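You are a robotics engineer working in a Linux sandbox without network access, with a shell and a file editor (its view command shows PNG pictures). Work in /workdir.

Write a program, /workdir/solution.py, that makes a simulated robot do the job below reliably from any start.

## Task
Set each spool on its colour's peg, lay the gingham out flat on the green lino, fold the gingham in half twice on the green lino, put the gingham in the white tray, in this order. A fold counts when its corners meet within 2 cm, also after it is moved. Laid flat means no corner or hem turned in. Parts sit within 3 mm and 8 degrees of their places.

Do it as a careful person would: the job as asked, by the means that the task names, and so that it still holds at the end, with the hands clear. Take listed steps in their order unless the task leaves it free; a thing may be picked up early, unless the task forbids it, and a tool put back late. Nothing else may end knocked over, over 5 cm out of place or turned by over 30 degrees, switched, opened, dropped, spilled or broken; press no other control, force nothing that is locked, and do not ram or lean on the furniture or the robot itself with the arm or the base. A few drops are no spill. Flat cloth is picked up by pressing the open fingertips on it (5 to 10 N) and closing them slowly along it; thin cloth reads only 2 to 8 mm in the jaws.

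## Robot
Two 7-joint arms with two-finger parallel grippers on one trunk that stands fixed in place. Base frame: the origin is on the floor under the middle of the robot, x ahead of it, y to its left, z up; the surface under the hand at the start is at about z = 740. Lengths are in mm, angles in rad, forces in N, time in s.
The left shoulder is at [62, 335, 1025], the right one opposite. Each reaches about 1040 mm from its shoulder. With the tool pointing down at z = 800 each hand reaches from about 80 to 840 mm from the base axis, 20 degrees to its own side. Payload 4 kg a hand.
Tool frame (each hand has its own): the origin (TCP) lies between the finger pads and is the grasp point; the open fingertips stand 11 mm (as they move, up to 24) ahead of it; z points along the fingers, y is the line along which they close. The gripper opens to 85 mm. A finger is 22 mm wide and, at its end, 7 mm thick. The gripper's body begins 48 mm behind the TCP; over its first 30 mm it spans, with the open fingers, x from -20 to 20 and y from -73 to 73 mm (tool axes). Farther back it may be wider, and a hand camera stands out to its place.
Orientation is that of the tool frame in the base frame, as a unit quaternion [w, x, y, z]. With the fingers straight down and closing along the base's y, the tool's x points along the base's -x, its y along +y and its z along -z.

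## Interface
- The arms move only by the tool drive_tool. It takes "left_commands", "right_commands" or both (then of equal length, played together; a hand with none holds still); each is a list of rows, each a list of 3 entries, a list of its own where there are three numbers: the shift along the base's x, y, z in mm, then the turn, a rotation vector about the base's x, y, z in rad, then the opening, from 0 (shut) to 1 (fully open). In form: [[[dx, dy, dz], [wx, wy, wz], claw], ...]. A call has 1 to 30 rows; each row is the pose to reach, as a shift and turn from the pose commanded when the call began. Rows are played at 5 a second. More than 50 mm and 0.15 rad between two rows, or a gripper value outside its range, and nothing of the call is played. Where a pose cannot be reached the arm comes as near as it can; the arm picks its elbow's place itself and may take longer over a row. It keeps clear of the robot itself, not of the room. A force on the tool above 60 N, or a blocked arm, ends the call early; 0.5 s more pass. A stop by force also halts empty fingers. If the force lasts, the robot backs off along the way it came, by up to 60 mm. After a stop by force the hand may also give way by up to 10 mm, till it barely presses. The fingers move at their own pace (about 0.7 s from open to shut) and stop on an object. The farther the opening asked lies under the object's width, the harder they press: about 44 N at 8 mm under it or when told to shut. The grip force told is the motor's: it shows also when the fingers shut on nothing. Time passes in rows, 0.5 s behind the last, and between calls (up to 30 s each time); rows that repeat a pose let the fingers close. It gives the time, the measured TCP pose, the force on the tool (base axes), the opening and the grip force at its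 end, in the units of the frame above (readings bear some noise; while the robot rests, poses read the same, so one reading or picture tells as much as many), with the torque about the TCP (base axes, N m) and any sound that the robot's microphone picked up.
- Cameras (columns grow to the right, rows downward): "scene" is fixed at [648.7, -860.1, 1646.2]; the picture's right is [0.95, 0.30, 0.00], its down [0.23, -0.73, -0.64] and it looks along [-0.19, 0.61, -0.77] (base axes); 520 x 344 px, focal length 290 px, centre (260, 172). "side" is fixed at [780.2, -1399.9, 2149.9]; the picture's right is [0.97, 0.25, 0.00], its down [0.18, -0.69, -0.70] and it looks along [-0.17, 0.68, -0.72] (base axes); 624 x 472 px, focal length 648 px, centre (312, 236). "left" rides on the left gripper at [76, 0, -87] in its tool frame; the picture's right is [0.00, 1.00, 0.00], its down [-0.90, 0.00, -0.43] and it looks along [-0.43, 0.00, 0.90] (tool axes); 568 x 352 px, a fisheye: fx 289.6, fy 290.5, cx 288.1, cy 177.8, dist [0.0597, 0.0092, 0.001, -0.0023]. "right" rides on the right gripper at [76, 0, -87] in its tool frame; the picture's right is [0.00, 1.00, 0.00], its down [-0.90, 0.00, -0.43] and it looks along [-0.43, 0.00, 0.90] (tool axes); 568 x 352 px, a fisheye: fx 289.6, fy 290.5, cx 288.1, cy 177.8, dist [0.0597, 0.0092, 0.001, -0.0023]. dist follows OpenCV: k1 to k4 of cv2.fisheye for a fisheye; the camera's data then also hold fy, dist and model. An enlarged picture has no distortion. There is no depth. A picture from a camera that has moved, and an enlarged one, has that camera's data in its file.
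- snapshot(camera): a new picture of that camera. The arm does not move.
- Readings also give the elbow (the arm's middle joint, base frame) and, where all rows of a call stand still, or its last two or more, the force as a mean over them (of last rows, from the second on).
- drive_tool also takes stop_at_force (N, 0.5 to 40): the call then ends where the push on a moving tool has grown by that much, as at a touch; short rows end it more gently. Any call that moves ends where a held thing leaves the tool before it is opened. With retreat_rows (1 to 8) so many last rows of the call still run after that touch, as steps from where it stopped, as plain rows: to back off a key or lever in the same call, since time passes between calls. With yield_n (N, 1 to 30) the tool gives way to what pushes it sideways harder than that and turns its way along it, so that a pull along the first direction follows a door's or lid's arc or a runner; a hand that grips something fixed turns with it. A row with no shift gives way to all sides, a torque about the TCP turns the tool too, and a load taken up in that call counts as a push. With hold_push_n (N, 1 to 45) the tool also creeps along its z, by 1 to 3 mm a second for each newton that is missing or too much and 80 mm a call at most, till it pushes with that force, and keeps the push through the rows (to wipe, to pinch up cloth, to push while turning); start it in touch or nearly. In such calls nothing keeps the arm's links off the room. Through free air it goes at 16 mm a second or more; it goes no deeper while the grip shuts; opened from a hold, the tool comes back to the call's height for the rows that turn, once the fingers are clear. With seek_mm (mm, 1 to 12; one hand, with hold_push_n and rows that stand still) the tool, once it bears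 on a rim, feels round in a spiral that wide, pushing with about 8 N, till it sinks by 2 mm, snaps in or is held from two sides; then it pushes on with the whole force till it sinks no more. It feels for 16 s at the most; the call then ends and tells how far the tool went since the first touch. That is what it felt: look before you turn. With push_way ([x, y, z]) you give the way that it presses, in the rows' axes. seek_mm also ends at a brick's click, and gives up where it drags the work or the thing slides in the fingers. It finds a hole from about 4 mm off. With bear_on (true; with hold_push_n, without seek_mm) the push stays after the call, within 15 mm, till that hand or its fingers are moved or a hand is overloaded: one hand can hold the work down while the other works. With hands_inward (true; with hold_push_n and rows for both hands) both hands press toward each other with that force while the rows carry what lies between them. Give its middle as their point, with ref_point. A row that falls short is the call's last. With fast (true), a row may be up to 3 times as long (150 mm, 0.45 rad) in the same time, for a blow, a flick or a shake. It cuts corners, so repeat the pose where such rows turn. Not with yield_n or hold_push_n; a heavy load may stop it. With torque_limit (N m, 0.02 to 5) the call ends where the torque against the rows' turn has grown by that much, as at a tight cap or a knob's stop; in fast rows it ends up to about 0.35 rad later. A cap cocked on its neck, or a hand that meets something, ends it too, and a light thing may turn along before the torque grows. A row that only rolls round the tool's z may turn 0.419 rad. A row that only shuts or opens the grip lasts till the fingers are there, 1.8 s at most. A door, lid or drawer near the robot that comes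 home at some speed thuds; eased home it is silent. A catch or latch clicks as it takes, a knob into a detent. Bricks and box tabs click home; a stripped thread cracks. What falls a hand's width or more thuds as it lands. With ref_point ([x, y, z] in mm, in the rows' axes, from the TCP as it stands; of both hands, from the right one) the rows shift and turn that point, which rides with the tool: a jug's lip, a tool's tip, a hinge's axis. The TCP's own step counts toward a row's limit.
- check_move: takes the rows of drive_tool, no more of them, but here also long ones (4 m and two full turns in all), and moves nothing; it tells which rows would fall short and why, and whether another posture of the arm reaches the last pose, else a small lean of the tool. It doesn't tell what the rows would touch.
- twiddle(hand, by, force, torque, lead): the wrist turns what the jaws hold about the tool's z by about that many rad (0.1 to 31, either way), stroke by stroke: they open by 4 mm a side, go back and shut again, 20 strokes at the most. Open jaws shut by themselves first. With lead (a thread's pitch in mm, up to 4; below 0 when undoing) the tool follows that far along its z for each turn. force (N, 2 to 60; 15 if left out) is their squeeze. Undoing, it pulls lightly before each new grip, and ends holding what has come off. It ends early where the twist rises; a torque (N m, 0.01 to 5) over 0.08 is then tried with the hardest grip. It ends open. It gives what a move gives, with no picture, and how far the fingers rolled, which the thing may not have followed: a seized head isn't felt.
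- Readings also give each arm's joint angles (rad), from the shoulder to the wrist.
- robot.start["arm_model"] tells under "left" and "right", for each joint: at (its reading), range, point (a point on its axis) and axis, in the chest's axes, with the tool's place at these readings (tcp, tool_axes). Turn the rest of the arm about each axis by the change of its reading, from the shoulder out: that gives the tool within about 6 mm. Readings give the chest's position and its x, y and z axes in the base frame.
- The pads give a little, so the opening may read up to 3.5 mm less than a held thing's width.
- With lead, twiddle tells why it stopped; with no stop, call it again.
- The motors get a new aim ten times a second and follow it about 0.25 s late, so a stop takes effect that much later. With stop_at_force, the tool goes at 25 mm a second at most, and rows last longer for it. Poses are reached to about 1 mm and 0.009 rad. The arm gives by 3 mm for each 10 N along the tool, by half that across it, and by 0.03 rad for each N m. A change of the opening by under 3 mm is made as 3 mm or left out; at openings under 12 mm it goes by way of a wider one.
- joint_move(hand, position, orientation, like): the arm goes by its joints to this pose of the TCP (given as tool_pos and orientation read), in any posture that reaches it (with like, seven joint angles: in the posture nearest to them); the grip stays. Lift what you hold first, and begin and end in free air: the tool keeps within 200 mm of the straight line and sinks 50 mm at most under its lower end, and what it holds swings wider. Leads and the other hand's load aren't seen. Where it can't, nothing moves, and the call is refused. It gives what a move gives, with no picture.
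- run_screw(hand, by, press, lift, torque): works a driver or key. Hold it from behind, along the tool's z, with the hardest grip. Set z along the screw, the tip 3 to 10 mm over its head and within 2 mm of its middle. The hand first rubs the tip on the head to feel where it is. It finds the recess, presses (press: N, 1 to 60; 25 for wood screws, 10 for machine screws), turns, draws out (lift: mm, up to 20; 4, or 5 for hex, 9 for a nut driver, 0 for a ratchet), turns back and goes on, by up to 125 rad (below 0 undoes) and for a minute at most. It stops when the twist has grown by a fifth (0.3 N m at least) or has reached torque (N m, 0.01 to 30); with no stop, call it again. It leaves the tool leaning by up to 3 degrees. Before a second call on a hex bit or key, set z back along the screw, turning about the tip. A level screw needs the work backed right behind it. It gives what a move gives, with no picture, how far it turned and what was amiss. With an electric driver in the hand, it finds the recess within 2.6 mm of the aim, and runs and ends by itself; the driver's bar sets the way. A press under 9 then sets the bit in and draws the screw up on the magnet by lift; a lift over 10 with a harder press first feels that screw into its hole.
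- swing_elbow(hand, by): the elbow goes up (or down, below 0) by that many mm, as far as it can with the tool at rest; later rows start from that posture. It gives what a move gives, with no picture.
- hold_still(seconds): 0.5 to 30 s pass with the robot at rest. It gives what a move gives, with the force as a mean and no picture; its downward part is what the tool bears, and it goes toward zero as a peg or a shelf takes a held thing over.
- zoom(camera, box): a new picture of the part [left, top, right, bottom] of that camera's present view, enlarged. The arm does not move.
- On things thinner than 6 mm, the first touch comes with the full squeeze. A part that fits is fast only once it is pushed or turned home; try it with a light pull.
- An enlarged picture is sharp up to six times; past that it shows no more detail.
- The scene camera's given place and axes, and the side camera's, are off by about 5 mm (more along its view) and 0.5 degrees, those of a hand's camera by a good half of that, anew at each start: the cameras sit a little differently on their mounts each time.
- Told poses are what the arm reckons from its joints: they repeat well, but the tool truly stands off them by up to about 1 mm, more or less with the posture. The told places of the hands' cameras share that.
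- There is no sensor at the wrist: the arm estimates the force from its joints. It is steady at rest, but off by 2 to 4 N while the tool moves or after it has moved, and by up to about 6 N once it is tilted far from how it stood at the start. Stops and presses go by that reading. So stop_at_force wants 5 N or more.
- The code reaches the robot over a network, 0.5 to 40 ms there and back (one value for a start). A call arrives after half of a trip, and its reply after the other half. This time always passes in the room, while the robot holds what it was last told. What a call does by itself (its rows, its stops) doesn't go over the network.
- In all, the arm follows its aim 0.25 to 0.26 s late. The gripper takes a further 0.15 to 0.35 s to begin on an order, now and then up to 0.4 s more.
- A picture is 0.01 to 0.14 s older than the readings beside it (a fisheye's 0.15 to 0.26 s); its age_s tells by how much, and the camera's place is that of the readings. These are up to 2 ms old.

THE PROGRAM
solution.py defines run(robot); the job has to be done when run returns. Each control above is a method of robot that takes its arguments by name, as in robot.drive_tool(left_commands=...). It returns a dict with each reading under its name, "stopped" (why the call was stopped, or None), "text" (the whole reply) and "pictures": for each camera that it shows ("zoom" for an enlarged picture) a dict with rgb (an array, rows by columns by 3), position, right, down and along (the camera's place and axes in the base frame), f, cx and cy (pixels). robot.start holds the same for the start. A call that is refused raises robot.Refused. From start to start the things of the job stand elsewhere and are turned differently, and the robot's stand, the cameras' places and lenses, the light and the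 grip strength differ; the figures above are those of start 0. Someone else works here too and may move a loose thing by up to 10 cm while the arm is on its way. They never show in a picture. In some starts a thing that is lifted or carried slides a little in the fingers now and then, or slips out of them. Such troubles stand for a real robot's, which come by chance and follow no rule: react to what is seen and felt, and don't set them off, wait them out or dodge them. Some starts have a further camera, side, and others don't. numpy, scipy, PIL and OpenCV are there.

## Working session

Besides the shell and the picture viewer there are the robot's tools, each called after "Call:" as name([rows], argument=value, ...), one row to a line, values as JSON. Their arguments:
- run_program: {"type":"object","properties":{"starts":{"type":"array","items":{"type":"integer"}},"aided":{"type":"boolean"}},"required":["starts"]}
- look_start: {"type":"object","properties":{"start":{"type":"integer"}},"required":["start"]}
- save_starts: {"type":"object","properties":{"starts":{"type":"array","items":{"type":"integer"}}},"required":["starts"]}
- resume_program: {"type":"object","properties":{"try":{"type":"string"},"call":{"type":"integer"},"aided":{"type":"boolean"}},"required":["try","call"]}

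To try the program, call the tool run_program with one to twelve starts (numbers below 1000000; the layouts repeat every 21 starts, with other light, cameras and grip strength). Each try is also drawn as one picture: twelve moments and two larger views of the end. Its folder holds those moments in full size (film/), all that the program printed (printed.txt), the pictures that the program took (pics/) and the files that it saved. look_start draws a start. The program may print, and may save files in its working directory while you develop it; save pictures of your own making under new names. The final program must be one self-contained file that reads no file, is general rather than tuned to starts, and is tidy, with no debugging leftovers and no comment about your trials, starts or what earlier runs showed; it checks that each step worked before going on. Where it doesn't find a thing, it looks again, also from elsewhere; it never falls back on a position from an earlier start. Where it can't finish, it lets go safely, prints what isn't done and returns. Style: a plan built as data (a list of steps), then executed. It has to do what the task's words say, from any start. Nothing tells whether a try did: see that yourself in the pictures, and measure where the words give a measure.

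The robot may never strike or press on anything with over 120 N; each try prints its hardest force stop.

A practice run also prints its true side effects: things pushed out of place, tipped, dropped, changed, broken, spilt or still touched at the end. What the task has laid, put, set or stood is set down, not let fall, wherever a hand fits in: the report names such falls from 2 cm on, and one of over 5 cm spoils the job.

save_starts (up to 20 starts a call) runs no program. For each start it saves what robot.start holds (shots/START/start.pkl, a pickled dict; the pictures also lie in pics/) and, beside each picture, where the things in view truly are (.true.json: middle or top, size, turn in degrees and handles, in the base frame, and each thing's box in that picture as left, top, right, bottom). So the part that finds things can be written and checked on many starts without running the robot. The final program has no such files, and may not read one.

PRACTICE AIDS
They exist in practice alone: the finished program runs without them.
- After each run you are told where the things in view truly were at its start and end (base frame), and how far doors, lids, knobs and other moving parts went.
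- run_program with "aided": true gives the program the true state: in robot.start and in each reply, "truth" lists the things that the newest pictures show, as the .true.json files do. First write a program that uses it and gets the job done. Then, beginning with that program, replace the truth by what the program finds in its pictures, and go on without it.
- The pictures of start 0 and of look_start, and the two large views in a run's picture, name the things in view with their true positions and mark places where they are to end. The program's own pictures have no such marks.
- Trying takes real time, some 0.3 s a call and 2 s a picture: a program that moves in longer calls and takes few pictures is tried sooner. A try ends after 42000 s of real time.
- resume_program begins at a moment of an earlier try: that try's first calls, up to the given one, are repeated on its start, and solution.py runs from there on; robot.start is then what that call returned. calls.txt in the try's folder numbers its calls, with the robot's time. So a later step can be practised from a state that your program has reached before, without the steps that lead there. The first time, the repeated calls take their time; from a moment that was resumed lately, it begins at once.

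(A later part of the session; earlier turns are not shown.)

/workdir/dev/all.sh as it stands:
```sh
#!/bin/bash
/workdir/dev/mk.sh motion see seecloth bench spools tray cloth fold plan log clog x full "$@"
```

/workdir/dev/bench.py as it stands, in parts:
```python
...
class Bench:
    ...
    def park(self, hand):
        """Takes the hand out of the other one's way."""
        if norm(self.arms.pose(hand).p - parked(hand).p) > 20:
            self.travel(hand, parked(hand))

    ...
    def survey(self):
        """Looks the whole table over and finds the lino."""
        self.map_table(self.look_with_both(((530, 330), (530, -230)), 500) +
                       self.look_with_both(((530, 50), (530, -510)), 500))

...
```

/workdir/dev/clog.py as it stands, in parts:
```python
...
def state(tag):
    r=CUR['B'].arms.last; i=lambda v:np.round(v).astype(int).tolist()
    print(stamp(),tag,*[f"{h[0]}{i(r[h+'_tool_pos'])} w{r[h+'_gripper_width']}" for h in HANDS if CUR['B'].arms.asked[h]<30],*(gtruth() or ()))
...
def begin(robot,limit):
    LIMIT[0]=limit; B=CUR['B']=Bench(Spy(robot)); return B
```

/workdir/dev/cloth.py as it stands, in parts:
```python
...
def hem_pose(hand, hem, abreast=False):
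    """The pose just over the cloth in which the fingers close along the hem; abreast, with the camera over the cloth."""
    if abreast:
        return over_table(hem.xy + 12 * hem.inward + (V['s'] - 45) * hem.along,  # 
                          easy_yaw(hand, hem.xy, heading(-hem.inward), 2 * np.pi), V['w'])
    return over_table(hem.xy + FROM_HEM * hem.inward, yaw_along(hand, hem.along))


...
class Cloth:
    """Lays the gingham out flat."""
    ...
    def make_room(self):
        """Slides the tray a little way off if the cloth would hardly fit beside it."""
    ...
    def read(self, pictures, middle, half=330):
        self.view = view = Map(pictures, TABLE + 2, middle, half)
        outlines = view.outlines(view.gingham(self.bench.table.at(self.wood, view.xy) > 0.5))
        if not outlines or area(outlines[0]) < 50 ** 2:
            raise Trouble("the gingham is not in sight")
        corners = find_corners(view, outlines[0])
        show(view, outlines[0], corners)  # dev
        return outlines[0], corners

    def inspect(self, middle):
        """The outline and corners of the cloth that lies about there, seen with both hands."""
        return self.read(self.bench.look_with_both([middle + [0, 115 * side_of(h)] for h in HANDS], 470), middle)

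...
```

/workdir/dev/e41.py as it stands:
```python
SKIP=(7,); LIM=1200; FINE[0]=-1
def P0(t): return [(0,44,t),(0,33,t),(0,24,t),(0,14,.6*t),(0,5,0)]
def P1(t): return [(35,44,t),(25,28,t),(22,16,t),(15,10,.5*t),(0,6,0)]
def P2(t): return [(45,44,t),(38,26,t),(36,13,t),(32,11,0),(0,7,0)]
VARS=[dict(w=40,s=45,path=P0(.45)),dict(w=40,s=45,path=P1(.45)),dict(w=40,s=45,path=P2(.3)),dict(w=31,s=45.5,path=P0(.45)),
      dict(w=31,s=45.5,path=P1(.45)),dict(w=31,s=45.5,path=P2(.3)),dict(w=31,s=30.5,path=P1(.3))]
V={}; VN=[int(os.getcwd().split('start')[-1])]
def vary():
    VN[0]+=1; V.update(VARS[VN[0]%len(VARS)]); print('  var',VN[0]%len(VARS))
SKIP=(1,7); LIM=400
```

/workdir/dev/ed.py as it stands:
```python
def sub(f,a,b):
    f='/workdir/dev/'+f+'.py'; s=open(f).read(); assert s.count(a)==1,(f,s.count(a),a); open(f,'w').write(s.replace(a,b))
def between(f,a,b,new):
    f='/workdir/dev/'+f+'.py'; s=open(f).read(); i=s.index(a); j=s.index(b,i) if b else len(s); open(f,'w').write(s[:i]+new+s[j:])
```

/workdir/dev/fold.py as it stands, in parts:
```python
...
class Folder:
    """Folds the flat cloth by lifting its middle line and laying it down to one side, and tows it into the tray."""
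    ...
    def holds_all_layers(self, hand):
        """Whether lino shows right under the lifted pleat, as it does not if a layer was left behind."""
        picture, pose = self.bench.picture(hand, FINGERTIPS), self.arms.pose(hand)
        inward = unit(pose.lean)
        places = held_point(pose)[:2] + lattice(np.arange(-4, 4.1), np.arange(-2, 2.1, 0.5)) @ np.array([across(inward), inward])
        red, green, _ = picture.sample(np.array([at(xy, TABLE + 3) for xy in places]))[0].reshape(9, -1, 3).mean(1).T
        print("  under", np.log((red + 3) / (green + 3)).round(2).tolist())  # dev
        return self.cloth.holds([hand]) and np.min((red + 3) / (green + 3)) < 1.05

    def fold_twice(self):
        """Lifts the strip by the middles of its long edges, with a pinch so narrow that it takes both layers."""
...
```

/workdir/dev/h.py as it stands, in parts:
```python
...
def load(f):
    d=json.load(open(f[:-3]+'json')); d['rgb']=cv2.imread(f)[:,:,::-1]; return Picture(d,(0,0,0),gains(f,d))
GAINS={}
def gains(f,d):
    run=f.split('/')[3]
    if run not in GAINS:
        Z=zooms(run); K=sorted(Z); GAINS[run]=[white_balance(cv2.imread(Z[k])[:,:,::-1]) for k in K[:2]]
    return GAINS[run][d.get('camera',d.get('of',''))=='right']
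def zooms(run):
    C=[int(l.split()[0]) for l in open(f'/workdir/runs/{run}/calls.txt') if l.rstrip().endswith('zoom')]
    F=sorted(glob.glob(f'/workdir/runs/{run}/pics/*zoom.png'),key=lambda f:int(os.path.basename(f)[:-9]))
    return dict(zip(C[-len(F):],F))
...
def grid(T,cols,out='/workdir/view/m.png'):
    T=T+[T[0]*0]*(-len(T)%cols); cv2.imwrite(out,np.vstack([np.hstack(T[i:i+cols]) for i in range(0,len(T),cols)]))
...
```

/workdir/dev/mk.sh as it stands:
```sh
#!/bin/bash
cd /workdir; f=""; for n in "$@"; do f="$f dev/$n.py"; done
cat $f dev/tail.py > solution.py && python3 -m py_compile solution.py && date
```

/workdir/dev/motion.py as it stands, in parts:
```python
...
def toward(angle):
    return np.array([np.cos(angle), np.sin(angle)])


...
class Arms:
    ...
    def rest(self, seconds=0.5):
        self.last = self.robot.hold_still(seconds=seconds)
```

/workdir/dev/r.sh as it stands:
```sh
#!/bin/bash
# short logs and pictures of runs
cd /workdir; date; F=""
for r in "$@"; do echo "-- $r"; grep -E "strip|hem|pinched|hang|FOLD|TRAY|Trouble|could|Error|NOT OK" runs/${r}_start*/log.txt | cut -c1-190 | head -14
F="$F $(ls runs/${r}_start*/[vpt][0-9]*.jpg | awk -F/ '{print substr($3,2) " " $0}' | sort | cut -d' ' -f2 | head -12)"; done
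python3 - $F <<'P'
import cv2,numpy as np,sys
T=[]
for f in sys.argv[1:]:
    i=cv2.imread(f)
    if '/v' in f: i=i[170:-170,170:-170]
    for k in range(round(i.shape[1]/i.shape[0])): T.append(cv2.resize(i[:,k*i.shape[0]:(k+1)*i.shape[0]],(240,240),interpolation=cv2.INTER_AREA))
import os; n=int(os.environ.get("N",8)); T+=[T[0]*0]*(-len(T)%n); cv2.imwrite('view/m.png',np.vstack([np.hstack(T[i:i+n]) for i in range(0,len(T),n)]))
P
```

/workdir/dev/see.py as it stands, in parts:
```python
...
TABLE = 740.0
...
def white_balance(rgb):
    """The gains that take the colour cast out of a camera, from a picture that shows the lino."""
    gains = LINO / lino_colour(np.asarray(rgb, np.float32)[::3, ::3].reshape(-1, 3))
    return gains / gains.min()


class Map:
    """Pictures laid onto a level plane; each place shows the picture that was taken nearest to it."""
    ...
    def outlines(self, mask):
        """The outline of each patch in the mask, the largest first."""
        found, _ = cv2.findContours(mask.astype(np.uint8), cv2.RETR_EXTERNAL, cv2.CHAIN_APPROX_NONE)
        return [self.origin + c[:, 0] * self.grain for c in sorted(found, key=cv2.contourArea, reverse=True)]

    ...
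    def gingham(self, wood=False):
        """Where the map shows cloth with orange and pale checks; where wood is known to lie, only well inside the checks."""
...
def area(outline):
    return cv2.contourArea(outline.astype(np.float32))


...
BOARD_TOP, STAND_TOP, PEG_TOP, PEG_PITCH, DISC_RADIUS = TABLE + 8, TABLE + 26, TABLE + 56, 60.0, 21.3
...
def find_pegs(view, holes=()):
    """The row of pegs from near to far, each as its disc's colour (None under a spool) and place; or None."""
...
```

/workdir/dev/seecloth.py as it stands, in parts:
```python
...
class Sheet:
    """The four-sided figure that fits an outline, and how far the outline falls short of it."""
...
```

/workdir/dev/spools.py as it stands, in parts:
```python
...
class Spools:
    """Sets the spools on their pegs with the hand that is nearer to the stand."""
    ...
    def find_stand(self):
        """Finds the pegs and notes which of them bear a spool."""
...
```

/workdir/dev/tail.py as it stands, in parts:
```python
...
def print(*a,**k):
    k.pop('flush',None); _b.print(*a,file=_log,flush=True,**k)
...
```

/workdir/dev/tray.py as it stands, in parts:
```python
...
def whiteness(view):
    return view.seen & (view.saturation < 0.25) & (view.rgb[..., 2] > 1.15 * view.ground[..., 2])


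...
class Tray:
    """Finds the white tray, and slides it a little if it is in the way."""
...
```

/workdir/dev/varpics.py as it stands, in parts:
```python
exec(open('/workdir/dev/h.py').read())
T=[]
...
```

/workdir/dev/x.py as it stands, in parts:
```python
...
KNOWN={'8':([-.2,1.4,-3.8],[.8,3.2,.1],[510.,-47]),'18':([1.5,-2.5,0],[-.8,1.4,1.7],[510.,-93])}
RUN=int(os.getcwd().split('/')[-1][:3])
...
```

```bash
cd /workdir && cat > /tmp/e.py <<'E'
exec(open('dev/ed.py').read())
between('dev/h.py','GAINS={}','def zooms','''def gains(f,d): return white_balance(d['rgb'])
''')
sub('dev/cloth.py',"hem.along,  # \n","hem.along,\n")
E
cat dev/ed.py; python3 /tmp/e.py; sed -n 1,10p dev/h.py
cat > /tmp/t.py <<'E'
exec(open('/workdir/dev/h.py').read())
T=[]
for run in ['089_start126','080_start111','080_start107','086_start121','089_start130','089_start124']:
    Z=zooms(run); K=sorted(Z)
    P=[load(Z[k]) for k in K[:4]]
    print(run,[white_balance(cv2.imread(Z[k])[:,:,::-1]).round(2) for k in K[:4]])
    v=Map(P,TABLE,(540,-85),np.array([400,640]),2.0)
    im=v.rgb.clip(0,255).astype(np.uint8)[:,:,::-1].copy()
    w=whiteness(v); g=v.gingham()
    for o in v.outlines(w)[:3]: cv2.polylines(im,[np.round((o-v.origin)/v.grain).astype(np.int32)],True,(255,0,0),2)
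    for o in v.outlines(g)[:3]: cv2.polylines(im,[np.round((o-v.origin)/v.grain).astype(np.int32)],True,(255,0,255),2)
    row=find_pegs(Map(P,STAND_TOP,(540,-85),np.array([400,640]),2.0)); print(row and [n for n,_ in row])
    T.append(cv2.resize(im[::-1],(250,400),interpolation=cv2.INTER_AREA))
grid(T,6)
E
ls runs | grep -E "^08[0-9]" | tr '\n' ' '; python3 /tmp/t.py
```

```text
def sub(f,a,b):
    f='/workdir/dev/'+f+'.py'; s=open(f).read(); assert s.count(a)==1,(f,s.count(a),a); open(f,'w').write(s.replace(a,b))
def between(f,a,b,new):
    f='/workdir/dev/'+f+'.py'; s=open(f).read(); i=s.index(a); j=s.index(b,i) if b else len(s); open(f,'w').write(s[:i]+new+s[j:])
import sys,json,glob,cv2,os,re,numpy as np
src=''.join(open(f'/workdir/dev/{n}.py').read() for n in 'motion see seecloth bench spools tray cloth fold'.split()); exec(src)
np.set_printoptions(precision=2,suppress=True,linewidth=170)
def load(f):
    d=json.load(open(f[:-3]+'json')); d['rgb']=cv2.imread(f)[:,:,::-1]; return Picture(d,(0,0,0),gains(f,d))
GAINS={}
def gains(f,d):
    run=f.split('/')[3]
    if run not in GAINS:
        Z=zooms(run); K=sorted(Z); GAINS[run]=[white_balance(cv2.imread(Z[k])[:,:,::-1]) for k in K[:2]]
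080_start100 080_start101 080_start102 080_start103 080_start104 080_start105 080_start106 080_start107 080_start108 080_start109 080_start110 080_start111 081_start8 082_start8 083_start8 084_start8 085_start8 086_start112 086_start113 086_start114 086_start115 086_start116 086_start117 086_start118 086_start119 086_start120 086_start121 086_start122 086_start123 087_start8 088_start8 089_start124 089_start125 089_start126 089_start127 089_start128 089_start129 089_start130 089_start131 089_start132 089_start133 089_start134 089_start135 089_start126 [array([1.  , 1.04, 1.06]), array([1.  , 1.17, 1.28]), array([1.  , 1.04, 1.08]), array([1.  , 1.17, 1.28])]
['red', 'green', 'blue', 'yellow', 'black']
080_start111 [array([1. , 1.1, 1.2]), array([1.  , 1.09, 1.17]), array([1.  , 1.11, 1.22]), array([1.  , 1.08, 1.17])]
['red', 'green', 'blue', 'yellow', 'black']
080_start107 [array([1.  , 1.07, 1.08]), array([1.  , 1.07, 1.16]), array([1.  , 1.07, 1.08]), array([1.  , 1.06, 1.16])]
['red', 'green', 'blue', 'yellow', 'black']
086_start121 [array([1.  , 1.02, 1.03]), array([1.19, 1.03, 1.  ]), array([1.  , 1.02, 1.07]), array([1.15, 1.  , 1.01])]
['red', 'green', 'blue', 'yellow', 'black']
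089_start130 [array([1.13, 1.06, 1.  ]), array([1.05, 1.04, 1.  ]), array([1.09, 1.04, 1.  ]), array([1.06, 1.04, 1.  ])]
['red', 'green', 'blue', 'yellow', 'black']
089_start124 [array([1.  , 1.02, 1.03]), array([1.  , 1.04, 1.04]), array([1.  , 1.03, 1.06]), array([1.  , 1.03, 1.04])]
['red', 'green', 'blue', 'yellow', 'black']Traceback (most recent call last):
  File "/tmp/e.py", line 2, in <module>
    between('dev/h.py','GAINS={}','def zooms','''def gains(f,d): return white_balance(d['rgb'])
    ~~~~~~~^^^^^^^^^^^^^^^^^^^^^^^^^^^^^^^^^^^^^^^^^^^^^^^^^^^^^^^^^^^^^^^^^^^^^^^^^^^^^^^^^^^^
    ''')
    ^^^^
  File "<string>", line 4, in between
FileNotFoundError: [Errno 2] No such file or directory: '/workdir/dev/dev/h.py.py'
```

```bash
cd /workdir && cat > /tmp/e.py <<'E'
exec(open('dev/ed.py').read())
between('h','GAINS={}','def zooms','''def gains(f,d): return white_balance(d['rgb'])
''')
sub('cloth',"hem.along,  # \n","hem.along,\n")
E
python3 /tmp/e.py; python3 /tmp/t.py | cut -c1-100
```

```text
089_start126 [array([1.  , 1.04, 1.06]), array([1.  , 1.17, 1.28]), array([1.  , 1.04, 1.08]), array
['red', 'green', 'blue', 'yellow', 'black']
080_start111 [array([1. , 1.1, 1.2]), array([1.  , 1.09, 1.17]), array([1.  , 1.11, 1.22]), array([1
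['red', 'green', 'blue', 'yellow', 'black']
080_start107 [array([1.  , 1.07, 1.08]), array([1.  , 1.07, 1.16]), array([1.  , 1.07, 1.08]), array
['red', 'green', 'blue', 'yellow', 'black']
086_start121 [array([1.  , 1.02, 1.03]), array([1.19, 1.03, 1.  ]), array([1.  , 1.02, 1.07]), array
['red', 'green', 'blue', 'yellow', 'black']
089_start130 [array([1.13, 1.06, 1.  ]), array([1.05, 1.04, 1.  ]), array([1.09, 1.04, 1.  ]), array
['red', 'green', 'blue', 'yellow', 'black']
089_start124 [array([1.  , 1.02, 1.03]), array([1.  , 1.04, 1.04]), array([1.  , 1.03, 1.06]), array
['red', 'green', 'blue', 'yellow', 'black']
```

View /workdir/view/m.png

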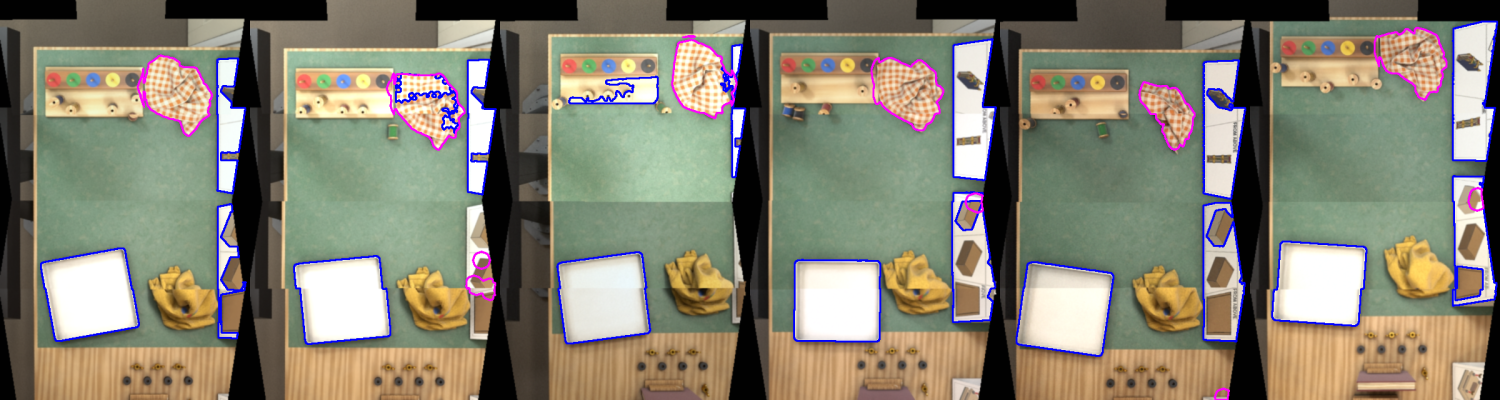

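```bash
cd /workdir && cat > dev/e42.py <<'E'
def run(robot):
    global SECOND_PINCHES
    B=begin(robot,3000); l,r,p=KNOWN[os.getcwd().split('start')[-1]]; B.offsets={'left':np.array(l),'right':np.array(r)}
    B.arms.rest(); B.survey(); S=Spools(B); B.park('right'); S.find_stand()
    T=Tray(B); C=Cloth(B,S,T); F=Folder(C,T); C.make_room()
    C.sheet=Sheet(C.inspect(np.array([515.,-30]))[0]); F.spine_way=toward(np.pi/2); state(f'strip {C.sheet.sides}')
    SECOND_PINCHES=VAR.get(RUN,())+SECOND_PINCHES
    F.fold_twice()
VAR={92:((9,46),)}
E
dev/all.sh e42
```

```text
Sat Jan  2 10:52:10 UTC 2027
```

Call:
resume_program(try="066_start8", call=164, aided=true)

```text
start 8: the program ran to its end; ended at 441 s after 61 calls; force stops 0; side effects: none; picture: runs/090_start8/film.png
truly, at the start (base frame, mm): red linen spool middle [493.0, 207.0, 769.0], turned -90.0 degrees; green linen spool middle [641.0, 231.0, 769.0], turned -14.0 degrees; blue linen spool middle [373.0, 207.0, 769.0], turned -90.0 degrees; yellow linen spool middle [433.0, 207.0, 769.0], turned -90.0 degrees; black linen spool middle [553.0, 207.0, 769.0], turned -90.0 degrees; gingham middle [778.0, 235.0, 759.0], its own corners [[781.0, 200.0, 742.0], [794.0, 108.0, 756.0], [798.0, 100.0, 763.0], [672.0, 289.0, 741.0]], 27% lying open; green lino top [590.0, -85.0, 740.0], turned -90.0 degrees; fabric tray top [476.0, -430.0, 744.0], turned -73.0 degrees; thread stand middle [493.0, 295.0, 772.0], turned -90.0 degrees; thread board middle [493.0, 255.0, 744.0], turned -90.0 degrees; white tray middle [476.0, -430.0, 755.0], turned -73.0 degrees; yellow painting t-shirt middle [766.0, -410.0, 775.0], its own corners (two of the hem, then the upper outer ends)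 [[847.0, -415.0, 742.0], [771.0, -433.0, 741.0], [750.0, -312.0, 741.0], [827.0, -483.0, 743.0]], the middle of its top edge [674.0, -357.0, 742.0], 17% lying open
truly, at the end (base frame, mm): red linen spool middle [493.0, 207.0, 769.0], turned -90.0 degrees; green linen spool middle [672.0, 236.0, 754.0], turned -90.0 degrees; blue linen spool middle [373.0, 207.0, 769.0], turned -90.0 degrees; yellow linen spool middle [433.0, 207.0, 769.0], turned -90.0 degrees; black linen spool middle [553.0, 207.0, 769.0], turned -90.0 degrees; gingham middle [518.0, 50.0, 744.0], its own corners [[611.0, -31.0, 742.0], [600.0, -37.0, 741.0], [610.0, -36.0, 745.0], [611.0, -30.0, 744.0]], 26% lying open; green lino top [590.0, -85.0, 740.0], turned -90.0 degrees; fabric tray top [476.0, -430.0, 744.0], turned -73.0 degrees; thread stand middle [493.0, 295.0, 772.0], turned -90.0 degrees; thread board middle [493.0, 255.0, 744.0], turned -90.0 degrees
```

```bash
cd /workdir && grep -E "under" runs/090_start8/log.txt; N=6 dev/r.sh 090
```

```text
  under [-0.029999999329447746, -0.12999999523162842, -0.14000000059604645, -0.14000000059604645, -0.14000000059604645, -0.14000000059604645, -0.14000000059604645, -0.14000000059604645, -0.15000000596046448]
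  under [-0.05000000074505806, -0.07000000029802322, -0.07999999821186066, -0.09000000357627869, -0.07999999821186066, -0.10000000149011612, -0.10000000149011612, -0.09000000357627869, -0.10000000149011612]
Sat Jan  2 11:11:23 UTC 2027
-- 090
[34 t393] strip [383.5 178.3 380.  175.5] [[323, -115, 741], [325, -118, 744], [702, -116, 742], [699, -111, 741]] 0.51
[38 t404] pinched l[510, 47, 788] w3.6 [[326, -100, 741], [328, -104, 744], [697, -102, 742], [694, -97, 741]] 0.48
[44 t415] pinched l[510, 48, 788] w3.6 r[515, -108, 791] w3.6 [[343, -115, 741], [345, -118, 744], [688, -109, 742], [686, -103, 741]] 0.46
[51 t423] hang l[722, 132, 978] w3.6 r[722, -26, 978] w3.6 [[721, -30, 773], [719, -34, 781], [752, -31, 780], [725, -26, 776]] 0.05
[61 t442] FOLD deeper [4.2 2.8] broader [2.1 2.5] flaw 6.8 miss [2, 6, 6, 11, 13, 13] [[611, -31, 742], [600, -37, 741], [610, -36, 745], [611, -30, 744]] 0.26
```

Call:
resume_program(try="060_start8", call=132, aided=true)

```text
start 8: the program ran to its end; ended at 382 s after 61 calls; force stops 0; side effects: none; picture: runs/091_start8/film.png
truly, at the start (base frame, mm): red linen spool middle [493.0, 207.0, 769.0], turned -90.0 degrees; green linen spool middle [641.0, 231.0, 769.0], turned -14.0 degrees; blue linen spool middle [373.0, 207.0, 769.0], turned -90.0 degrees; yellow linen spool middle [433.0, 207.0, 769.0], turned -90.0 degrees; black linen spool middle [553.0, 207.0, 769.0], turned -90.0 degrees; gingham middle [778.0, 235.0, 759.0], its own corners [[781.0, 200.0, 742.0], [794.0, 108.0, 756.0], [798.0, 100.0, 763.0], [672.0, 289.0, 741.0]], 27% lying open; green lino top [590.0, -85.0, 740.0], turned -90.0 degrees; fabric tray top [476.0, -430.0, 744.0], turned -73.0 degrees; thread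 stand middle [493.0, 295.0, 772.0], turned -90.0 degrees; thread board middle [493.0, 255.0, 744.0], turned -90.0 degrees; white tray middle [476.0, -430.0, 755.0], turned -73.0 degrees; yellow painting t-shirt middle [766.0, -410.0, 775.0], its own corners (two of the hem, then the upper outer ends) [[847.0, -415.0, 742.0], [771.0, -433.0, 741.0], [750.0, -312.0, 741.0], [827.0, -483.0, 743.0]], the middle of its top edge [674.0, -357.0, 742.0], 17% lying open
truly, at the end (base frame, mm): red linen spool middle [493.0, 207.0, 769.0], turned -90.0 degrees; green linen spool middle [672.0, 236.0, 754.0], turned -90.0 degrees; blue linen spool middle [373.0, 207.0, 769.0], turned -90.0 degrees; yellow linen spool middle [433.0, 207.0, 769.0], turned -90.0 degrees; black linen spool middle [553.0, 207.0, 769.0], turned -90.0 degrees; gingham middle [528.0, 53.0, 744.0], its own corners [[623.0, -26.0, 741.0], [612.0, -32.0, 741.0], [619.0, -34.0, 746.0], [625.0, -24.0, 742.0]], 27% lying open; green lino top [590.0, -85.0, 740.0], turned -90.0 degrees; fabric tray top [476.0, -430.0, 744.0], turned -73.0 degrees; thread stand middle [493.0, 295.0, 772.0], turned -90.0 degrees; thread board middle [493.0, 255.0, 744.0], turned -90.0 degrees
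```

Call:
resume_program(try="066_start8", call=164, aided=true)

```text
start 8: the program ran to its end; ended at 442 s after 61 calls; force stops 0; side effects: none; picture: runs/092_start8/film.png
truly, at the start (base frame, mm): red linen spool middle [493.0, 207.0, 769.0], turned -90.0 degrees; green linen spool middle [641.0, 231.0, 769.0], turned -14.0 degrees; blue linen spool middle [373.0, 207.0, 769.0], turned -90.0 degrees; yellow linen spool middle [433.0, 207.0, 769.0], turned -90.0 degrees; black linen spool middle [553.0, 207.0, 769.0], turned -90.0 degrees; gingham middle [778.0, 235.0, 759.0], its own corners [[781.0, 200.0, 742.0], [794.0, 108.0, 756.0], [798.0, 100.0, 763.0], [672.0, 289.0, 741.0]], 27% lying open; green lino top [590.0, -85.0, 740.0], turned -90.0 degrees; fabric tray top [476.0, -430.0, 744.0], turned -73.0 degrees; thread stand middle [493.0, 295.0, 772.0], turned -90.0 degrees; thread board middle [493.0, 255.0, 744.0], turned -90.0 degrees; white tray middle [476.0, -430.0, 755.0], turned -73.0 degrees; yellow painting t-shirt middle [766.0, -410.0, 775.0], its own corners (two of the hem, then the upper outer ends) [[847.0, -415.0, 742.0], [771.0, -433.0, 741.0], [750.0, -312.0, 741.0], [827.0, -483.0, 743.0]], the middle of its top edge [674.0, -357.0, 742.0], 17% lying open
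truly, at the end (base frame, mm): red linen spool middle [493.0, 207.0, 769.0], turned -90.0 degrees; green linen spool middle [672.0, 236.0, 754.0], turned -90.0 degrees; blue linen spool middle [373.0, 207.0, 769.0], turned -90.0 degrees; yellow linen spool middle [433.0, 207.0, 769.0], turned -90.0 degrees; black linen spool middle [553.0, 207.0, 769.0], turned -90.0 degrees; gingham middle [511.0, 56.0, 744.0], its own corners [[609.0, -20.0, 741.0], [596.0, -27.0, 741.0], [606.0, -25.0, 744.0], [611.0, -14.0, 742.0]], 26% lying open; green lino top [590.0, -85.0, 740.0], turned -90.0 degrees; fabric tray top [476.0, -430.0, 744.0], turned -73.0 degrees; thread stand middle [493.0, 295.0, 772.0], turned -90.0 degrees; thread board middle [493.0, 255.0, 744.0], turned -90.0 degrees
```

```bash
cd /workdir && python3 - <<'E'
exec(open('dev/ed.py').read())
sub('fold','np.log((red + 3) / (green + 3)).round(2).tolist()','" ".join(f"{v:.2f}" for v in np.log((red + 3) / (green + 3)))')
E
grep -E "under" runs/09[12]_start8/log.txt | sed -E 's/([0-9]\.[0-9]{2})[0-9]+/\1/g'; N=6 dev/r.sh 091 092 090 | cut -c1-170
```

```text
runs/091_start8/log.txt:  under [-0.12, -0.12, -0.12, -0.12, -0.15, -0.15, -0.12, -0.15, -0.14]
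runs/091_start8/log.txt:  under [-0.05, -0.07, -0.01, 0.07, 0.17, 0.21, 0.23, 0.25, 0.20]
runs/092_start8/log.txt:  under [0.15, 0.14, 0.09, -0.03, -0.14, 0.03, 0.37, 0.41, 0.33]
runs/092_start8/log.txt:  under [0.05, 0.01, -0.05, -0.09, -0.07, -0.09, -0.09, -0.07, -0.07]
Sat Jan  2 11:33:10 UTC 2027
-- 091
[34 t328] strip [383.8 177.4 380.4 175.9] [[334, -109, 741], [336, -113, 744], [712, -110, 742], [708, -106, 741]] 0.5
[38 t342] pinched l[520, 54, 789] w4.4 [[336, -96, 741], [338, -99, 744], [708, -96, 742], [704, -93, 741]] 0.48
[44 t358] pinched l[520, 54, 789] w4.4 r[525, -101, 792] w2.8 [[354, -111, 741], [356, -114, 744], [697, -104, 742], [695, -99, 741]] 0.46
[51 t365] hang l[723, 131, 979] w4.4 r[722, -27, 978] w2.8 [[710, -32, 775], [708, -35, 783], [752, -37, 786], [714, -25, 780]] 0.05
[61 t382] FOLD deeper [4.8 7.1] broader [1.3 4.2] flaw 9.7 miss [3, 9, 10, 12, 13, 15] [[623, -26, 741], [612, -32, 741], [619, -34, 746], [625, -24, 742]] 0.27
-- 092
[34 t393] strip [383.7 178.4 379.9 175.5] [[323, -115, 741], [325, -118, 744], [702, -116, 742], [699, -111, 741]] 0.51
[38 t405] pinched l[511, 45, 789] w3.6 [[330, -85, 741], [332, -88, 744], [693, -88, 742], [691, -84, 741]] 0.46
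[44 t418] pinched l[510, 45, 789] w3.6 r[513, -106, 791] w3.6 [[353, -105, 741], [356, -108, 744], [672, -105, 742], [673, -97, 741]] 0.42
[51 t425] hang l[722, 129, 978] w3.6 r[722, -25, 978] w3.6 [[709, -26, 787], [706, -30, 796], [741, -37, 796], [715, -19, 788]] 0.06
[61 t442] FOLD deeper [1.3 5.9] broader [-1.2  3.1] flaw 7.4 miss [6, 7, 11, 12, 15, 20] [[609, -20, 741], [596, -27, 741], [606, -25, 744], [611, -14, 742]] 0.26
-- 090
[34 t393] strip [383.5 178.3 380.  175.5] [[323, -115, 741], [325, -118, 744], [702, -116, 742], [699, -111, 741]] 0.51
[38 t404] pinched l[510, 47, 788] w3.6 [[326, -100, 741], [328, -104, 744], [697, -102, 742], [694, -97, 741]] 0.48
[44 t415] pinched l[510, 48, 788] w3.6 r[515, -108, 791] w3.6 [[343, -115, 741], [345, -118, 744], [688, -109, 742], [686, -103, 741]] 0.46
[51 t423] hang l[722, 132, 978] w3.6 r[722, -26, 978] w3.6 [[721, -30, 773], [719, -34, 781], [752, -31, 780], [725, -26, 776]] 0.05
[61 t442] FOLD deeper [4.2 2.8] broader [2.1 2.5] flaw 6.8 miss [2, 6, 6, 11, 13, 13] [[611, -31, 742], [600, -37, 741], [610, -36, 745], [611, -30, 744]] 0.26
```

View /workdir/view/m.png

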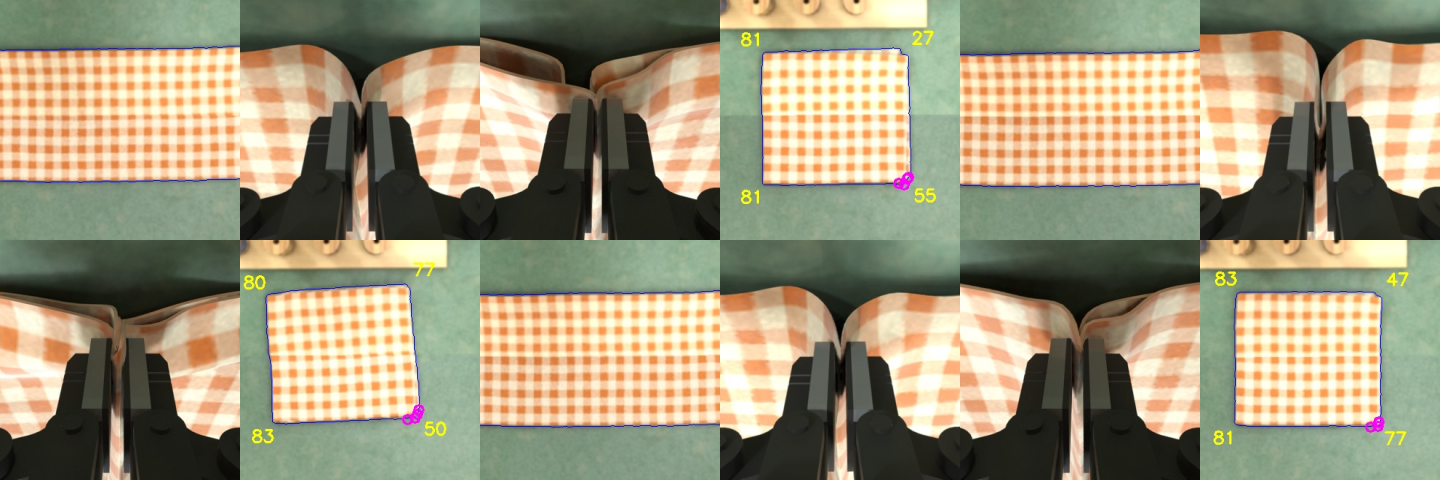

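```bash
cd /workdir; grep -H "FOLD" runs/0[6-9]*/log.txt | sed -E 's/runs.//; s/.log.txt//' | cut -c1-135
```

```text
066_start8:[55 t343] FOLD deeper [ 0.7 -2. ] broader [5.5 6.7] flaw 4.3 miss [5, 6, 374, 376, 377, 379] [[323, -115, 741], [325, -118, 
066_start8:[77 t384] FOLD deeper [ 5.3 11.4] broader [-1.2  4. ] flaw 12.1 miss [4, 12, 20, 22, 27, 30] [[614, -26, 741], [590, -39, 74
067_start8:[47 t416] FOLD deeper [ 83.3 -15. ] broader [-46.4 121.1] flaw 26.0 miss [30, 101, 176, 204, 233, 263] [[581, 166, 743], [60
067_start8:    self.lay_over(yaws, FOLD_LEAN, line, np.pi / 2, *self.second_lane())
072_start8:[37 t409] FOLD deeper [4.6 0.4] broader [-1.6  6.7] flaw 6.9 miss [4, 5, 6, 15, 20, 21] [[611, -26, 741], [597, -32, 741], [
073_start8:[37 t339] FOLD deeper [4.  0.6] broader [0.  9.7] flaw 9.7 miss [4, 6, 8, 18, 23, 25] [[614, -26, 741], [598, -34, 741], [62
074_start8:[2 t398] FOLD laid [3, 3, 3, 11, 12, 13] l[438, 146, 770] w4.4 r[438, -21, 771] w3.6 [[613, -25, 742], [603, -30, 741], [614
074_start8:[5 t400] FOLD open [3, 3, 4, 11, 13, 14] [[621, -21, 742], [611, -26, 741], [622, -21, 745], [622, -18, 744]] 0.25
074_start8:[8 t401] FOLD lifted [3, 4, 4, 11, 14, 14] [[621, -21, 742], [611, -26, 741], [623, -21, 745], [622, -18, 744]] 0.26
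074_start8:[14 t414] FOLD drag [4, 10, 11, 12, 20, 20] r[414, 63, 785] w3.6 [[590, -20, 742], [580, -25, 741], [572, -28, 746], [588, -
074_start8:[15 t415] FOLD drag [4, 10, 11, 12, 20, 20] r[399, 63, 780] w4.0 [[576, -19, 742], [567, -25, 741], [558, -27, 746], [575, -
074_start8:[16 t416] FOLD drag [4, 10, 11, 12, 20, 20] r[384, 62, 775] w4.0 [[563, -21, 742], [553, -26, 741], [545, -29, 746], [562, -
074_start8:[17 t417] FOLD drag [4, 10, 12, 13, 20, 20] r[369, 62, 771] w4.0 [[547, -24, 742], [537, -30, 741], [529, -32, 746], [546, -
074_start8:[19 t419] FOLD released [3, 9, 12, 12, 19, 19] [[547, -24, 742], [537, -30, 741], [531, -34, 746], [546, -22, 744]] 0.26
075_start8:[2 t399] FOLD laid [5, 7, 10, 13, 13, 17] l[478, 146, 769] w4.0 r[475, -21, 766] w2.8 [[675, -19, 741], [663, -25, 741], [66
075_start8:[5 t400] FOLD open [4, 8, 10, 13, 14, 17] [[676, -19, 741], [663, -25, 741], [669, -25, 746], [676, -15, 743]] 0.27
075_start8:[8 t402] FOLD lifted [4, 8, 10, 13, 14, 17] [[676, -19, 741], [663, -25, 741], [669, -25, 746], [676, -15, 743]] 0.27
076_start8:[2 t398] FOLD laid [3, 4, 4, 12, 13, 14] l[439, 146, 770] w4.4 r[438, -20, 771] w3.6 [[614, -25, 742], [603, -30, 741], [615
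076_start8:[5 t400] FOLD open [3, 4, 4, 11, 12, 14] [[622, -20, 742], [612, -25, 741], [623, -21, 745], [623, -17, 744]] 0.25
076_start8:[8 t401] FOLD pressed [3, 4, 4, 11, 12, 14] [[622, -20, 742], [612, -25, 741], [623, -21, 745], [623, -17, 744]] 0.25
076_start8:[9 t402] FOLD stroked [3, 4, 4, 12, 12, 13] [[605, -13, 742], [595, -19, 741], [606, -15, 745], [605, -11, 744]] 0.26
076_start8:[10 t404] FOLD lifted [4, 4, 5, 9, 10, 12] [[601, -15, 742], [592, -20, 741], [600, -17, 745], [601, -12, 744]] 0.26
077_start8:[10 t423] FOLD [4, 4, 4, 9, 10, 12] r[408, 58, 788] w4.0 [[590, -15, 742], [581, -20, 741], [588, -16, 745], [589, -12, 744]
077_start8:[11 t426] FOLD tow [4, 4, 4, 10, 11, 12] r[360, -146, 814] w3.6 [[501, -35, 742], [501, -46, 741], [501, -37, 745], [498, -3
077_start8:[13 t428] FOLD tow [3, 4, 4, 10, 11, 13] r[459, -338, 813] w3.6 [[498, -158, 742], [505, -166, 741], [499, -159, 745], [495,
077_start8:[15 t431] FOLD tow [3, 3, 4, 4, 6, 6] r[497, -520, 774] w4.0 [[540, -329, 746], [542, -332, 745], [539, -328, 749], [537, -3
078_start8:[10 t424] FOLD [4, 5, 10, 10, 11, 11] r[422, 58, 789] w2.4 [[594, -13, 742], [585, -18, 741], [584, -16, 746], [592, -10, 74
078_start8:[11 t427] FOLD tow [4, 10, 11, 14, 21, 23] r[371, -145, 815] w2.4 [[502, -15, 742], [504, -25, 741], [502, -37, 747], [499, 
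078_start8:[13 t429] FOLD tow [3, 10, 11, 30, 39, 39] r[463, -341, 813] w2.4 [[491, -149, 742], [498, -156, 741], [516, -179, 747], [48
078_start8:[15 t432] FOLD tow [4, 11, 11, 53, 64, 64] r[493, -510, 775] w2.4 [[519, -299, 746], [526, -308, 745], [562, -347, 745], [51
079_start8:[10 t422] FOLD [5, 6, 6, 9, 9, 9] r[422, 59, 790] w3.2 [[587, -9, 742], [580, -15, 741], [580, -12, 746], [583, -7, 744]] 0.
079_start8:[11 t425] FOLD tow [5, 5, 8, 9, 9, 10] r[372, -145, 814] w2.8 [[502, -36, 742], [503, -45, 741], [501, -45, 746], [498, -38,
079_start8:[13 t427] FOLD tow [5, 5, 7, 8, 10, 10] r[462, -342, 814] w2.8 [[488, -175, 742], [495, -182, 741], [493, -181, 745], [486, 
079_start8:[15 t430] FOLD tow [5, 5, 7, 9, 11, 15] r[494, -510, 776] w2.8 [[502, -328, 746], [508, -331, 745], [514, -336, 750], [504, 
080_start101:[416 t766] FOLD deeper [-0.8  5.9] broader [-0.9  9.3] flaw 5.6 miss [6, 6, 354, 356, 358, 360] [[328, -127, 744], [684, -
080_start101:[435 t806] FOLD deeper [53.5 29. ] broader [ 2.2 33.9] flaw 51.4 miss [4, 13, 130, 131, 132, 133] [[348, -141, 743], [351,
080_start103:[430 t797] FOLD deeper [5.  4.6] broader [ 2.9 11.6] flaw 9.9 miss [5, 17, 359, 363, 376, 380] [[700, 111, 744], [696, 112
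080_start103:[449 t837] FOLD deeper [7.5 7.3] broader [1.2 3.8] flaw 6.4 miss [5, 5, 7, 33, 37, 38] [[567, 245, 747], [568, 243, 743], 
080_start103:[456 t851] FOLD deeper [7.2 8.8] broader [3.6 5.1] flaw 4.8 miss [5, 5, 7, 33, 37, 38] [[567, 245, 747], [568, 243, 743], 
080_start103:[471 t878] FOLD deeper [21.2  4.8] broader [-1.1  7.5] flaw 13.7 miss [5, 17, 22, 23, 29, 34] [[287, -262, 753], [299, -24
081_start8:FOLD [379.1 354.8 371.9 351.7] 5.1 1.023 ([[333, 134, 741], [330, -222, 743], [699, -229, 741], [699, 125, 746]], 0.98)
081_start8:FOLD [306.5 357.7 298.3 351.3] 4.7 0.828 ([[329, 128, 743], [330, -222, 744], [634, -224, 741], [627, 128, 746]], 0.8)
081_start8:FOLD [330.6 355.8 320.6 358.8] 11.5 0.896 ([[354, 154, 741], [332, -202, 743], [666, -217, 741], [678, 116, 741]], 0.86)
082_start8:FOLD [379.3 354.8 371.7 351.1] 5.3 1.022 ([[333, 134, 741], [330, -222, 743], [699, -229, 741], [699, 125, 746]], 0.98)
082_start8:FOLD [327.4 356.8 322.  353.2] 4.1 0.89 ([[329, 127, 741], [331, -223, 744], [656, -227, 741], [652, 125, 746]], 0.84)
082_start8:FOLD [338.4 351.6 337.5 358.8] 3.6 0.927 ([[354, 136, 741], [350, -221, 742], [688, -225, 741], [693, 125, 741]], 0.89)
083_start8:FOLD [379.3 354.8 371.7 351.1] 5.3 1.022 ([[333, 134, 741], [330, -222, 743], [699, -229, 741], [699, 125, 746]], 0.98)
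083_start8:FOLD [327.3 356.8 322.6 354. ] 4.0 0.892 ([[339, 128, 742], [338, -222, 744], [664, -227, 741], [663, 125, 746]], 0.85)
083_start8:FOLD [335.8 356.5 322.8 358.3] 6.7 0.907 ([[317, 101, 741], [356, -253, 743], [681, -223, 741], [643, 127, 744]], 0.87)
084_start8:FOLD [379.3 354.8 371.7 351.1] 5.3 1.022 ([[333, 134, 741], [330, -222, 743], [699, -229, 741], [699, 125, 746]], 0.98)
084_start8:FOLD [380.9 356.1 376.3 355.1] 3.7 1.037 ([[346, 129, 741], [348, -224, 743], [722, -226, 741], [719, 125, 746]], 1.0)
084_start8:FOLD [337.2 350.2 381.1 359.5] 15.7 0.977 ([[299, 85, 741], [358, -267, 743], [688, -224, 742], [673, 125, 744]], 0.94)
085_start8:FOLD [379.3 354.8 371.7 351.1] 5.3 1.022 ([[333, 134, 741], [330, -222, 743], [699, -229, 741], [699, 125, 746]], 0.98)
085_start8:FOLD [349.6 357.7 311.5 353.4] 14.0 0.906 ([[359, 126, 741], [338, -217, 741], [685, -230, 741], [685, 123, 746]], 0.86)
085_start8:FOLD [349.5 350.7 340.6 358.3] 4.6 0.945 ([[333, 141, 741], [320, -215, 743], [665, -227, 742], [679, 119, 743]], 0.91)
089_start130:[648 t1196] FOLD deeper [-0.8  0.9] broader [-3.2  7.1] flaw 5.1 miss [11, 23, 349, 351, 357, 360] [[684, -131, 749], [327
089_start133:[609 t1088] FOLD deeper [ 1.6 -0.5] broader [0.2 2.4] flaw 6.5 miss [8, 8, 355, 356, 356, 357] [[688, -125, 746], [333, -1
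089_start133:[628 t1127] FOLD deeper [53.7 48.9] broader [-6.1 47.6] flaw 48.5 miss [2, 61, 93, 94, 150, 152] [[611, -91, 742], [610, -
089_start135:[643 t1234] FOLD deeper [0.3 1.9] broader [-2.   1.1] flaw 5.1 miss [3, 8, 354, 354, 354, 354] [[686, -122, 741], [332, -1
089_start135:[662 t1272] FOLD deeper [7.3 6.9] broader [4.  1.8] flaw 4.6 miss [2, 6, 6, 10, 11, 12] [[545, -36, 743], [542, -31, 742],
089_start135:[669 t1286] FOLD deeper [7.  5.5] broader [4.9 3.1] flaw 4.6 miss [2, 6, 6, 10, 11, 12] [[545, -36, 743], [542, -31, 742],
090_start8:[61 t442] FOLD deeper [4.2 2.8] broader [2.1 2.5] flaw 6.8 miss [2, 6, 6, 11, 13, 13] [[611, -31, 742], [600, -37, 741], [61
091_start8:[61 t382] FOLD deeper [4.8 7.1] broader [1.3 4.2] flaw 9.7 miss [3, 9, 10, 12, 13, 15] [[623, -26, 741], [612, -32, 741], [6
092_start8:[61 t442] FOLD deeper [1.3 5.9] broader [-1.2  3.1] flaw 7.4 miss [6, 7, 11, 12, 15, 20] [[609, -20, 741], [596, -27, 741], 
```

```bash
cd /workdir && python3 - <<'E'
exec(open('dev/ed.py').read())
sub('cloth','if not outlines or area(outlines[0]) < 50 ** 2:','if not outlines or area(outlines[0]) < (np.min(half) / 3) ** 2:')
E
cat > dev/e43.py <<'E'
SKIP=(); LIM=1300
def P0(t): return [(0,44,t),(0,33,t),(0,24,t),(0,14,.6*t),(0,5,0)]
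def P1(t): return [(35,44,t),(25,28,t),(22,16,t),(15,10,.5*t),(0,6,0)]
VARS=[dict(w=31,s=30.5,path=P1(.3)),dict(w=38,s=30.5,path=P1(.3)),dict(w=35,s=30.5,path=P0(.4))]
V={}; VN=[int(os.getcwd().split('start')[-1])]
def vary():
    VN[0]+=1; V.update(VARS[VN[0]%len(VARS)]); print('  var',VN[0]%len(VARS))
E
cat dev/e43.py > dev/e41.py; echo 'SKIP=(1,7); LIM=370; FINE[0]=-1; VN[0]=0' >> dev/e41.py; echo 'def ENOUGH(): return TRUTH.get("clock",0)>330' >> dev/e41.py; grep -n "" runs/034_start8/calls.txt | sed -n 110p; dev/all.sh e41
```

```text
110:110 242.2 s hold_still
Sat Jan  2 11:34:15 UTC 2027
```

```bash
cd /workdir && sed -i 's|(np.min(half) / 3) \*\* 2|(np.min(half) / 3.5) ** 2|' dev/cloth.py && sed -i 's/LIM=370/LIM=560/; s/>330/>350/' dev/e41.py && dev/all.sh e41
```

```text
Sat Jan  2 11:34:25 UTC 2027
```

Call:
resume_program(try="034_start8", call=110, aided=true)

```text
start 8: the program ran to its end; ended at 487 s after 133 calls; force stops 0; side effects: none; picture: runs/093_start8/film.png
truly, at the start (base frame, mm): red linen spool middle [493.0, 207.0, 769.0], turned -90.0 degrees; green linen spool middle [641.0, 231.0, 769.0], turned -14.0 degrees; blue linen spool middle [373.0, 207.0, 769.0], turned -90.0 degrees; yellow linen spool middle [433.0, 207.0, 769.0], turned -90.0 degrees; black linen spool middle [553.0, 207.0, 769.0], turned -90.0 degrees; gingham middle [778.0, 235.0, 759.0], its own corners [[781.0, 200.0, 742.0], [794.0, 108.0, 756.0], [798.0, 100.0, 763.0], [672.0, 289.0, 741.0]], 27% lying open; green lino top [590.0, -85.0, 740.0], turned -90.0 degrees; fabric tray top [476.0, -430.0, 744.0], turned -73.0 degrees; thread stand middle [493.0, 295.0, 772.0], turned -90.0 degrees; thread board middle [493.0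, 255.0, 744.0], turned -90.0 degrees; white tray middle [476.0, -430.0, 755.0], turned -73.0 degrees; yellow painting t-shirt middle [766.0, -410.0, 775.0], its own corners (two of the hem, then the upper outer ends) [[847.0, -415.0, 742.0], [771.0, -433.0, 741.0], [750.0, -312.0, 741.0], [827.0, -483.0, 743.0]], the middle of its top edge [674.0, -357.0, 742.0], 17% lying open
truly, at the end (base frame, mm): red linen spool middle [493.0, 207.0, 769.0], turned -90.0 degrees; green linen spool middle [672.0, 236.0, 754.0], turned -90.0 degrees; blue linen spool middle [373.0, 207.0, 769.0], turned -90.0 degrees; yellow linen spool middle [433.0, 207.0, 769.0], turned -90.0 degrees; black linen spool middle [553.0, 207.0, 769.0], turned -90.0 degrees; gingham middle [485.0, -429.0, 748.0], its own corners [[535.0, -313.0, 746.0], [541.0, -319.0, 745.0], [562.0, -333.0, 747.0], [531.0, -315.0, 748.0]], 27% lying open; green lino top [590.0, -85.0, 740.0], turned -90.0 degrees; fabric tray top [476.0, -430.0, 744.0], turned -73.0 degrees; white tray middle [476.0, -430.0, 755.0], turned -73.0 degrees; thread stand middle [493.0, 295.0, 772.0], turned -90.0 degrees; thread board middle [493.0, 255.0, 744.0], turned -90.0 degrees; wing nut middle [627.0, -620.0, 751.0], turned -10.0 degrees; black collar middle [595.0, -665.0, 746.0], turned -90.0 degrees
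```

```bash
cd /workdir; python3 dev/sum.py 93; grep -E "FOLD|under|TRAY|pinched|var|sheet" runs/093_start8/log.txt | cut -c1-200; ls runs/093_start8 | tr '\n' ' '
```

```text
093_start8 L8 |make@289 |lay@312 s102/5 ^ s103/4 |fold@358 NOK69 F(d-0,-2 b0,3 f5)=9 |fold@392 F(d5,7 b2,3 f9)=18 |put@444 F(d6,7 b11,7 f6)=18 T443 F(d4,11 b4,22 f19)=36 T-15 |take@483 <131:the job is done> t483
  sheet [377.1 352.8 373.8 349.5] 4.9 1.017
  var 1
[52 t334] pinched l[362, 121, 792] w2.8 r[360, -209, 792] w2.8 [[356, 134, 756], [356, -223, 753], [692, -228, 741], [694, 123, 746]] 0.91
  sheet [379.4 353.4 378.4 354.8] 4.0 1.035
[69 t372] pinched l[706, -44, 787] w2.4 r[352, -47, 790] w2.8 [[342, 112, 741], [343, -207, 741], [720, -204, 741], [716, 110, 746]] 0.89
[82 t392] FOLD deeper [-0.5 -2.3] broader [0.3 3.2] flaw 4.7 miss [6, 9, 374, 377, 377, 380] [[320, -112, 741], [323, -117, 742], [700, -114, 742], [697, -106, 741]] 0.51
[86 t407] pinched l[509, 51, 789] w4.8 [[324, -99, 741], [327, -104, 742], [696, -101, 742], [694, -95, 741]] 0.48
  under -0.14 -0.13 -0.14 -0.14 -0.14 -0.16 -0.15 -0.17 -0.16
[92 t418] pinched l[509, 51, 789] w4.8 r[512, -103, 789] w5.2 [[339, -112, 741], [342, -117, 742], [674, -120, 742], [682, -104, 741]] 0.46
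  under 0.23 0.02 -0.07 -0.05 -0.05 -0.03 0.06 0.19 0.23
[109 t444] FOLD deeper [5.4 6.7] broader [1.6 3. ] flaw 9.0 miss [6, 7, 9, 12, 13, 18] [[606, -40, 741], [595, -46, 741], [603, -45, 745], [609, -35, 743]] 0.26
[116 t457] FOLD deeper [5.9 6.9] broader [11.4  6.6] flaw 5.5 miss [6, 7, 9, 12, 13, 18] [[606, -40, 741], [595, -46, 741], [603, -45, 745], [609, -35, 743]] 0.26
[116 t457] TRAY over 443 [[606, -40, 741], [595, -46, 741], [603, -45, 745], [609, -35, 743]] 0.26
[120 t467] pinched r[422, 57, 792] w3.2 [[593, -39, 742], [583, -44, 741], [571, -52, 746], [594, -32, 744]] 0.25
[131 t483] FOLD deeper [ 3.6 11.3] broader [ 4.5 22.1] flaw 18.7 miss [5, 9, 11, 25, 34, 36] [[535, -313, 746], [541, -319, 745], [562, -333, 747], [531, -315, 748]] 0.27
[131 t483] TRAY over -15 [[535, -313, 746], [541, -319, 745], [562, -333, 747], [531, -315, 748]] 0.27
c046.jpg c048.jpg calls.txt film film.png log.txt p094.jpg p120.jpg pics printed.txt solution.py t116.jpg t131.jpg v043.jpg v065.jpg v082.jpg v109.jpg 
```

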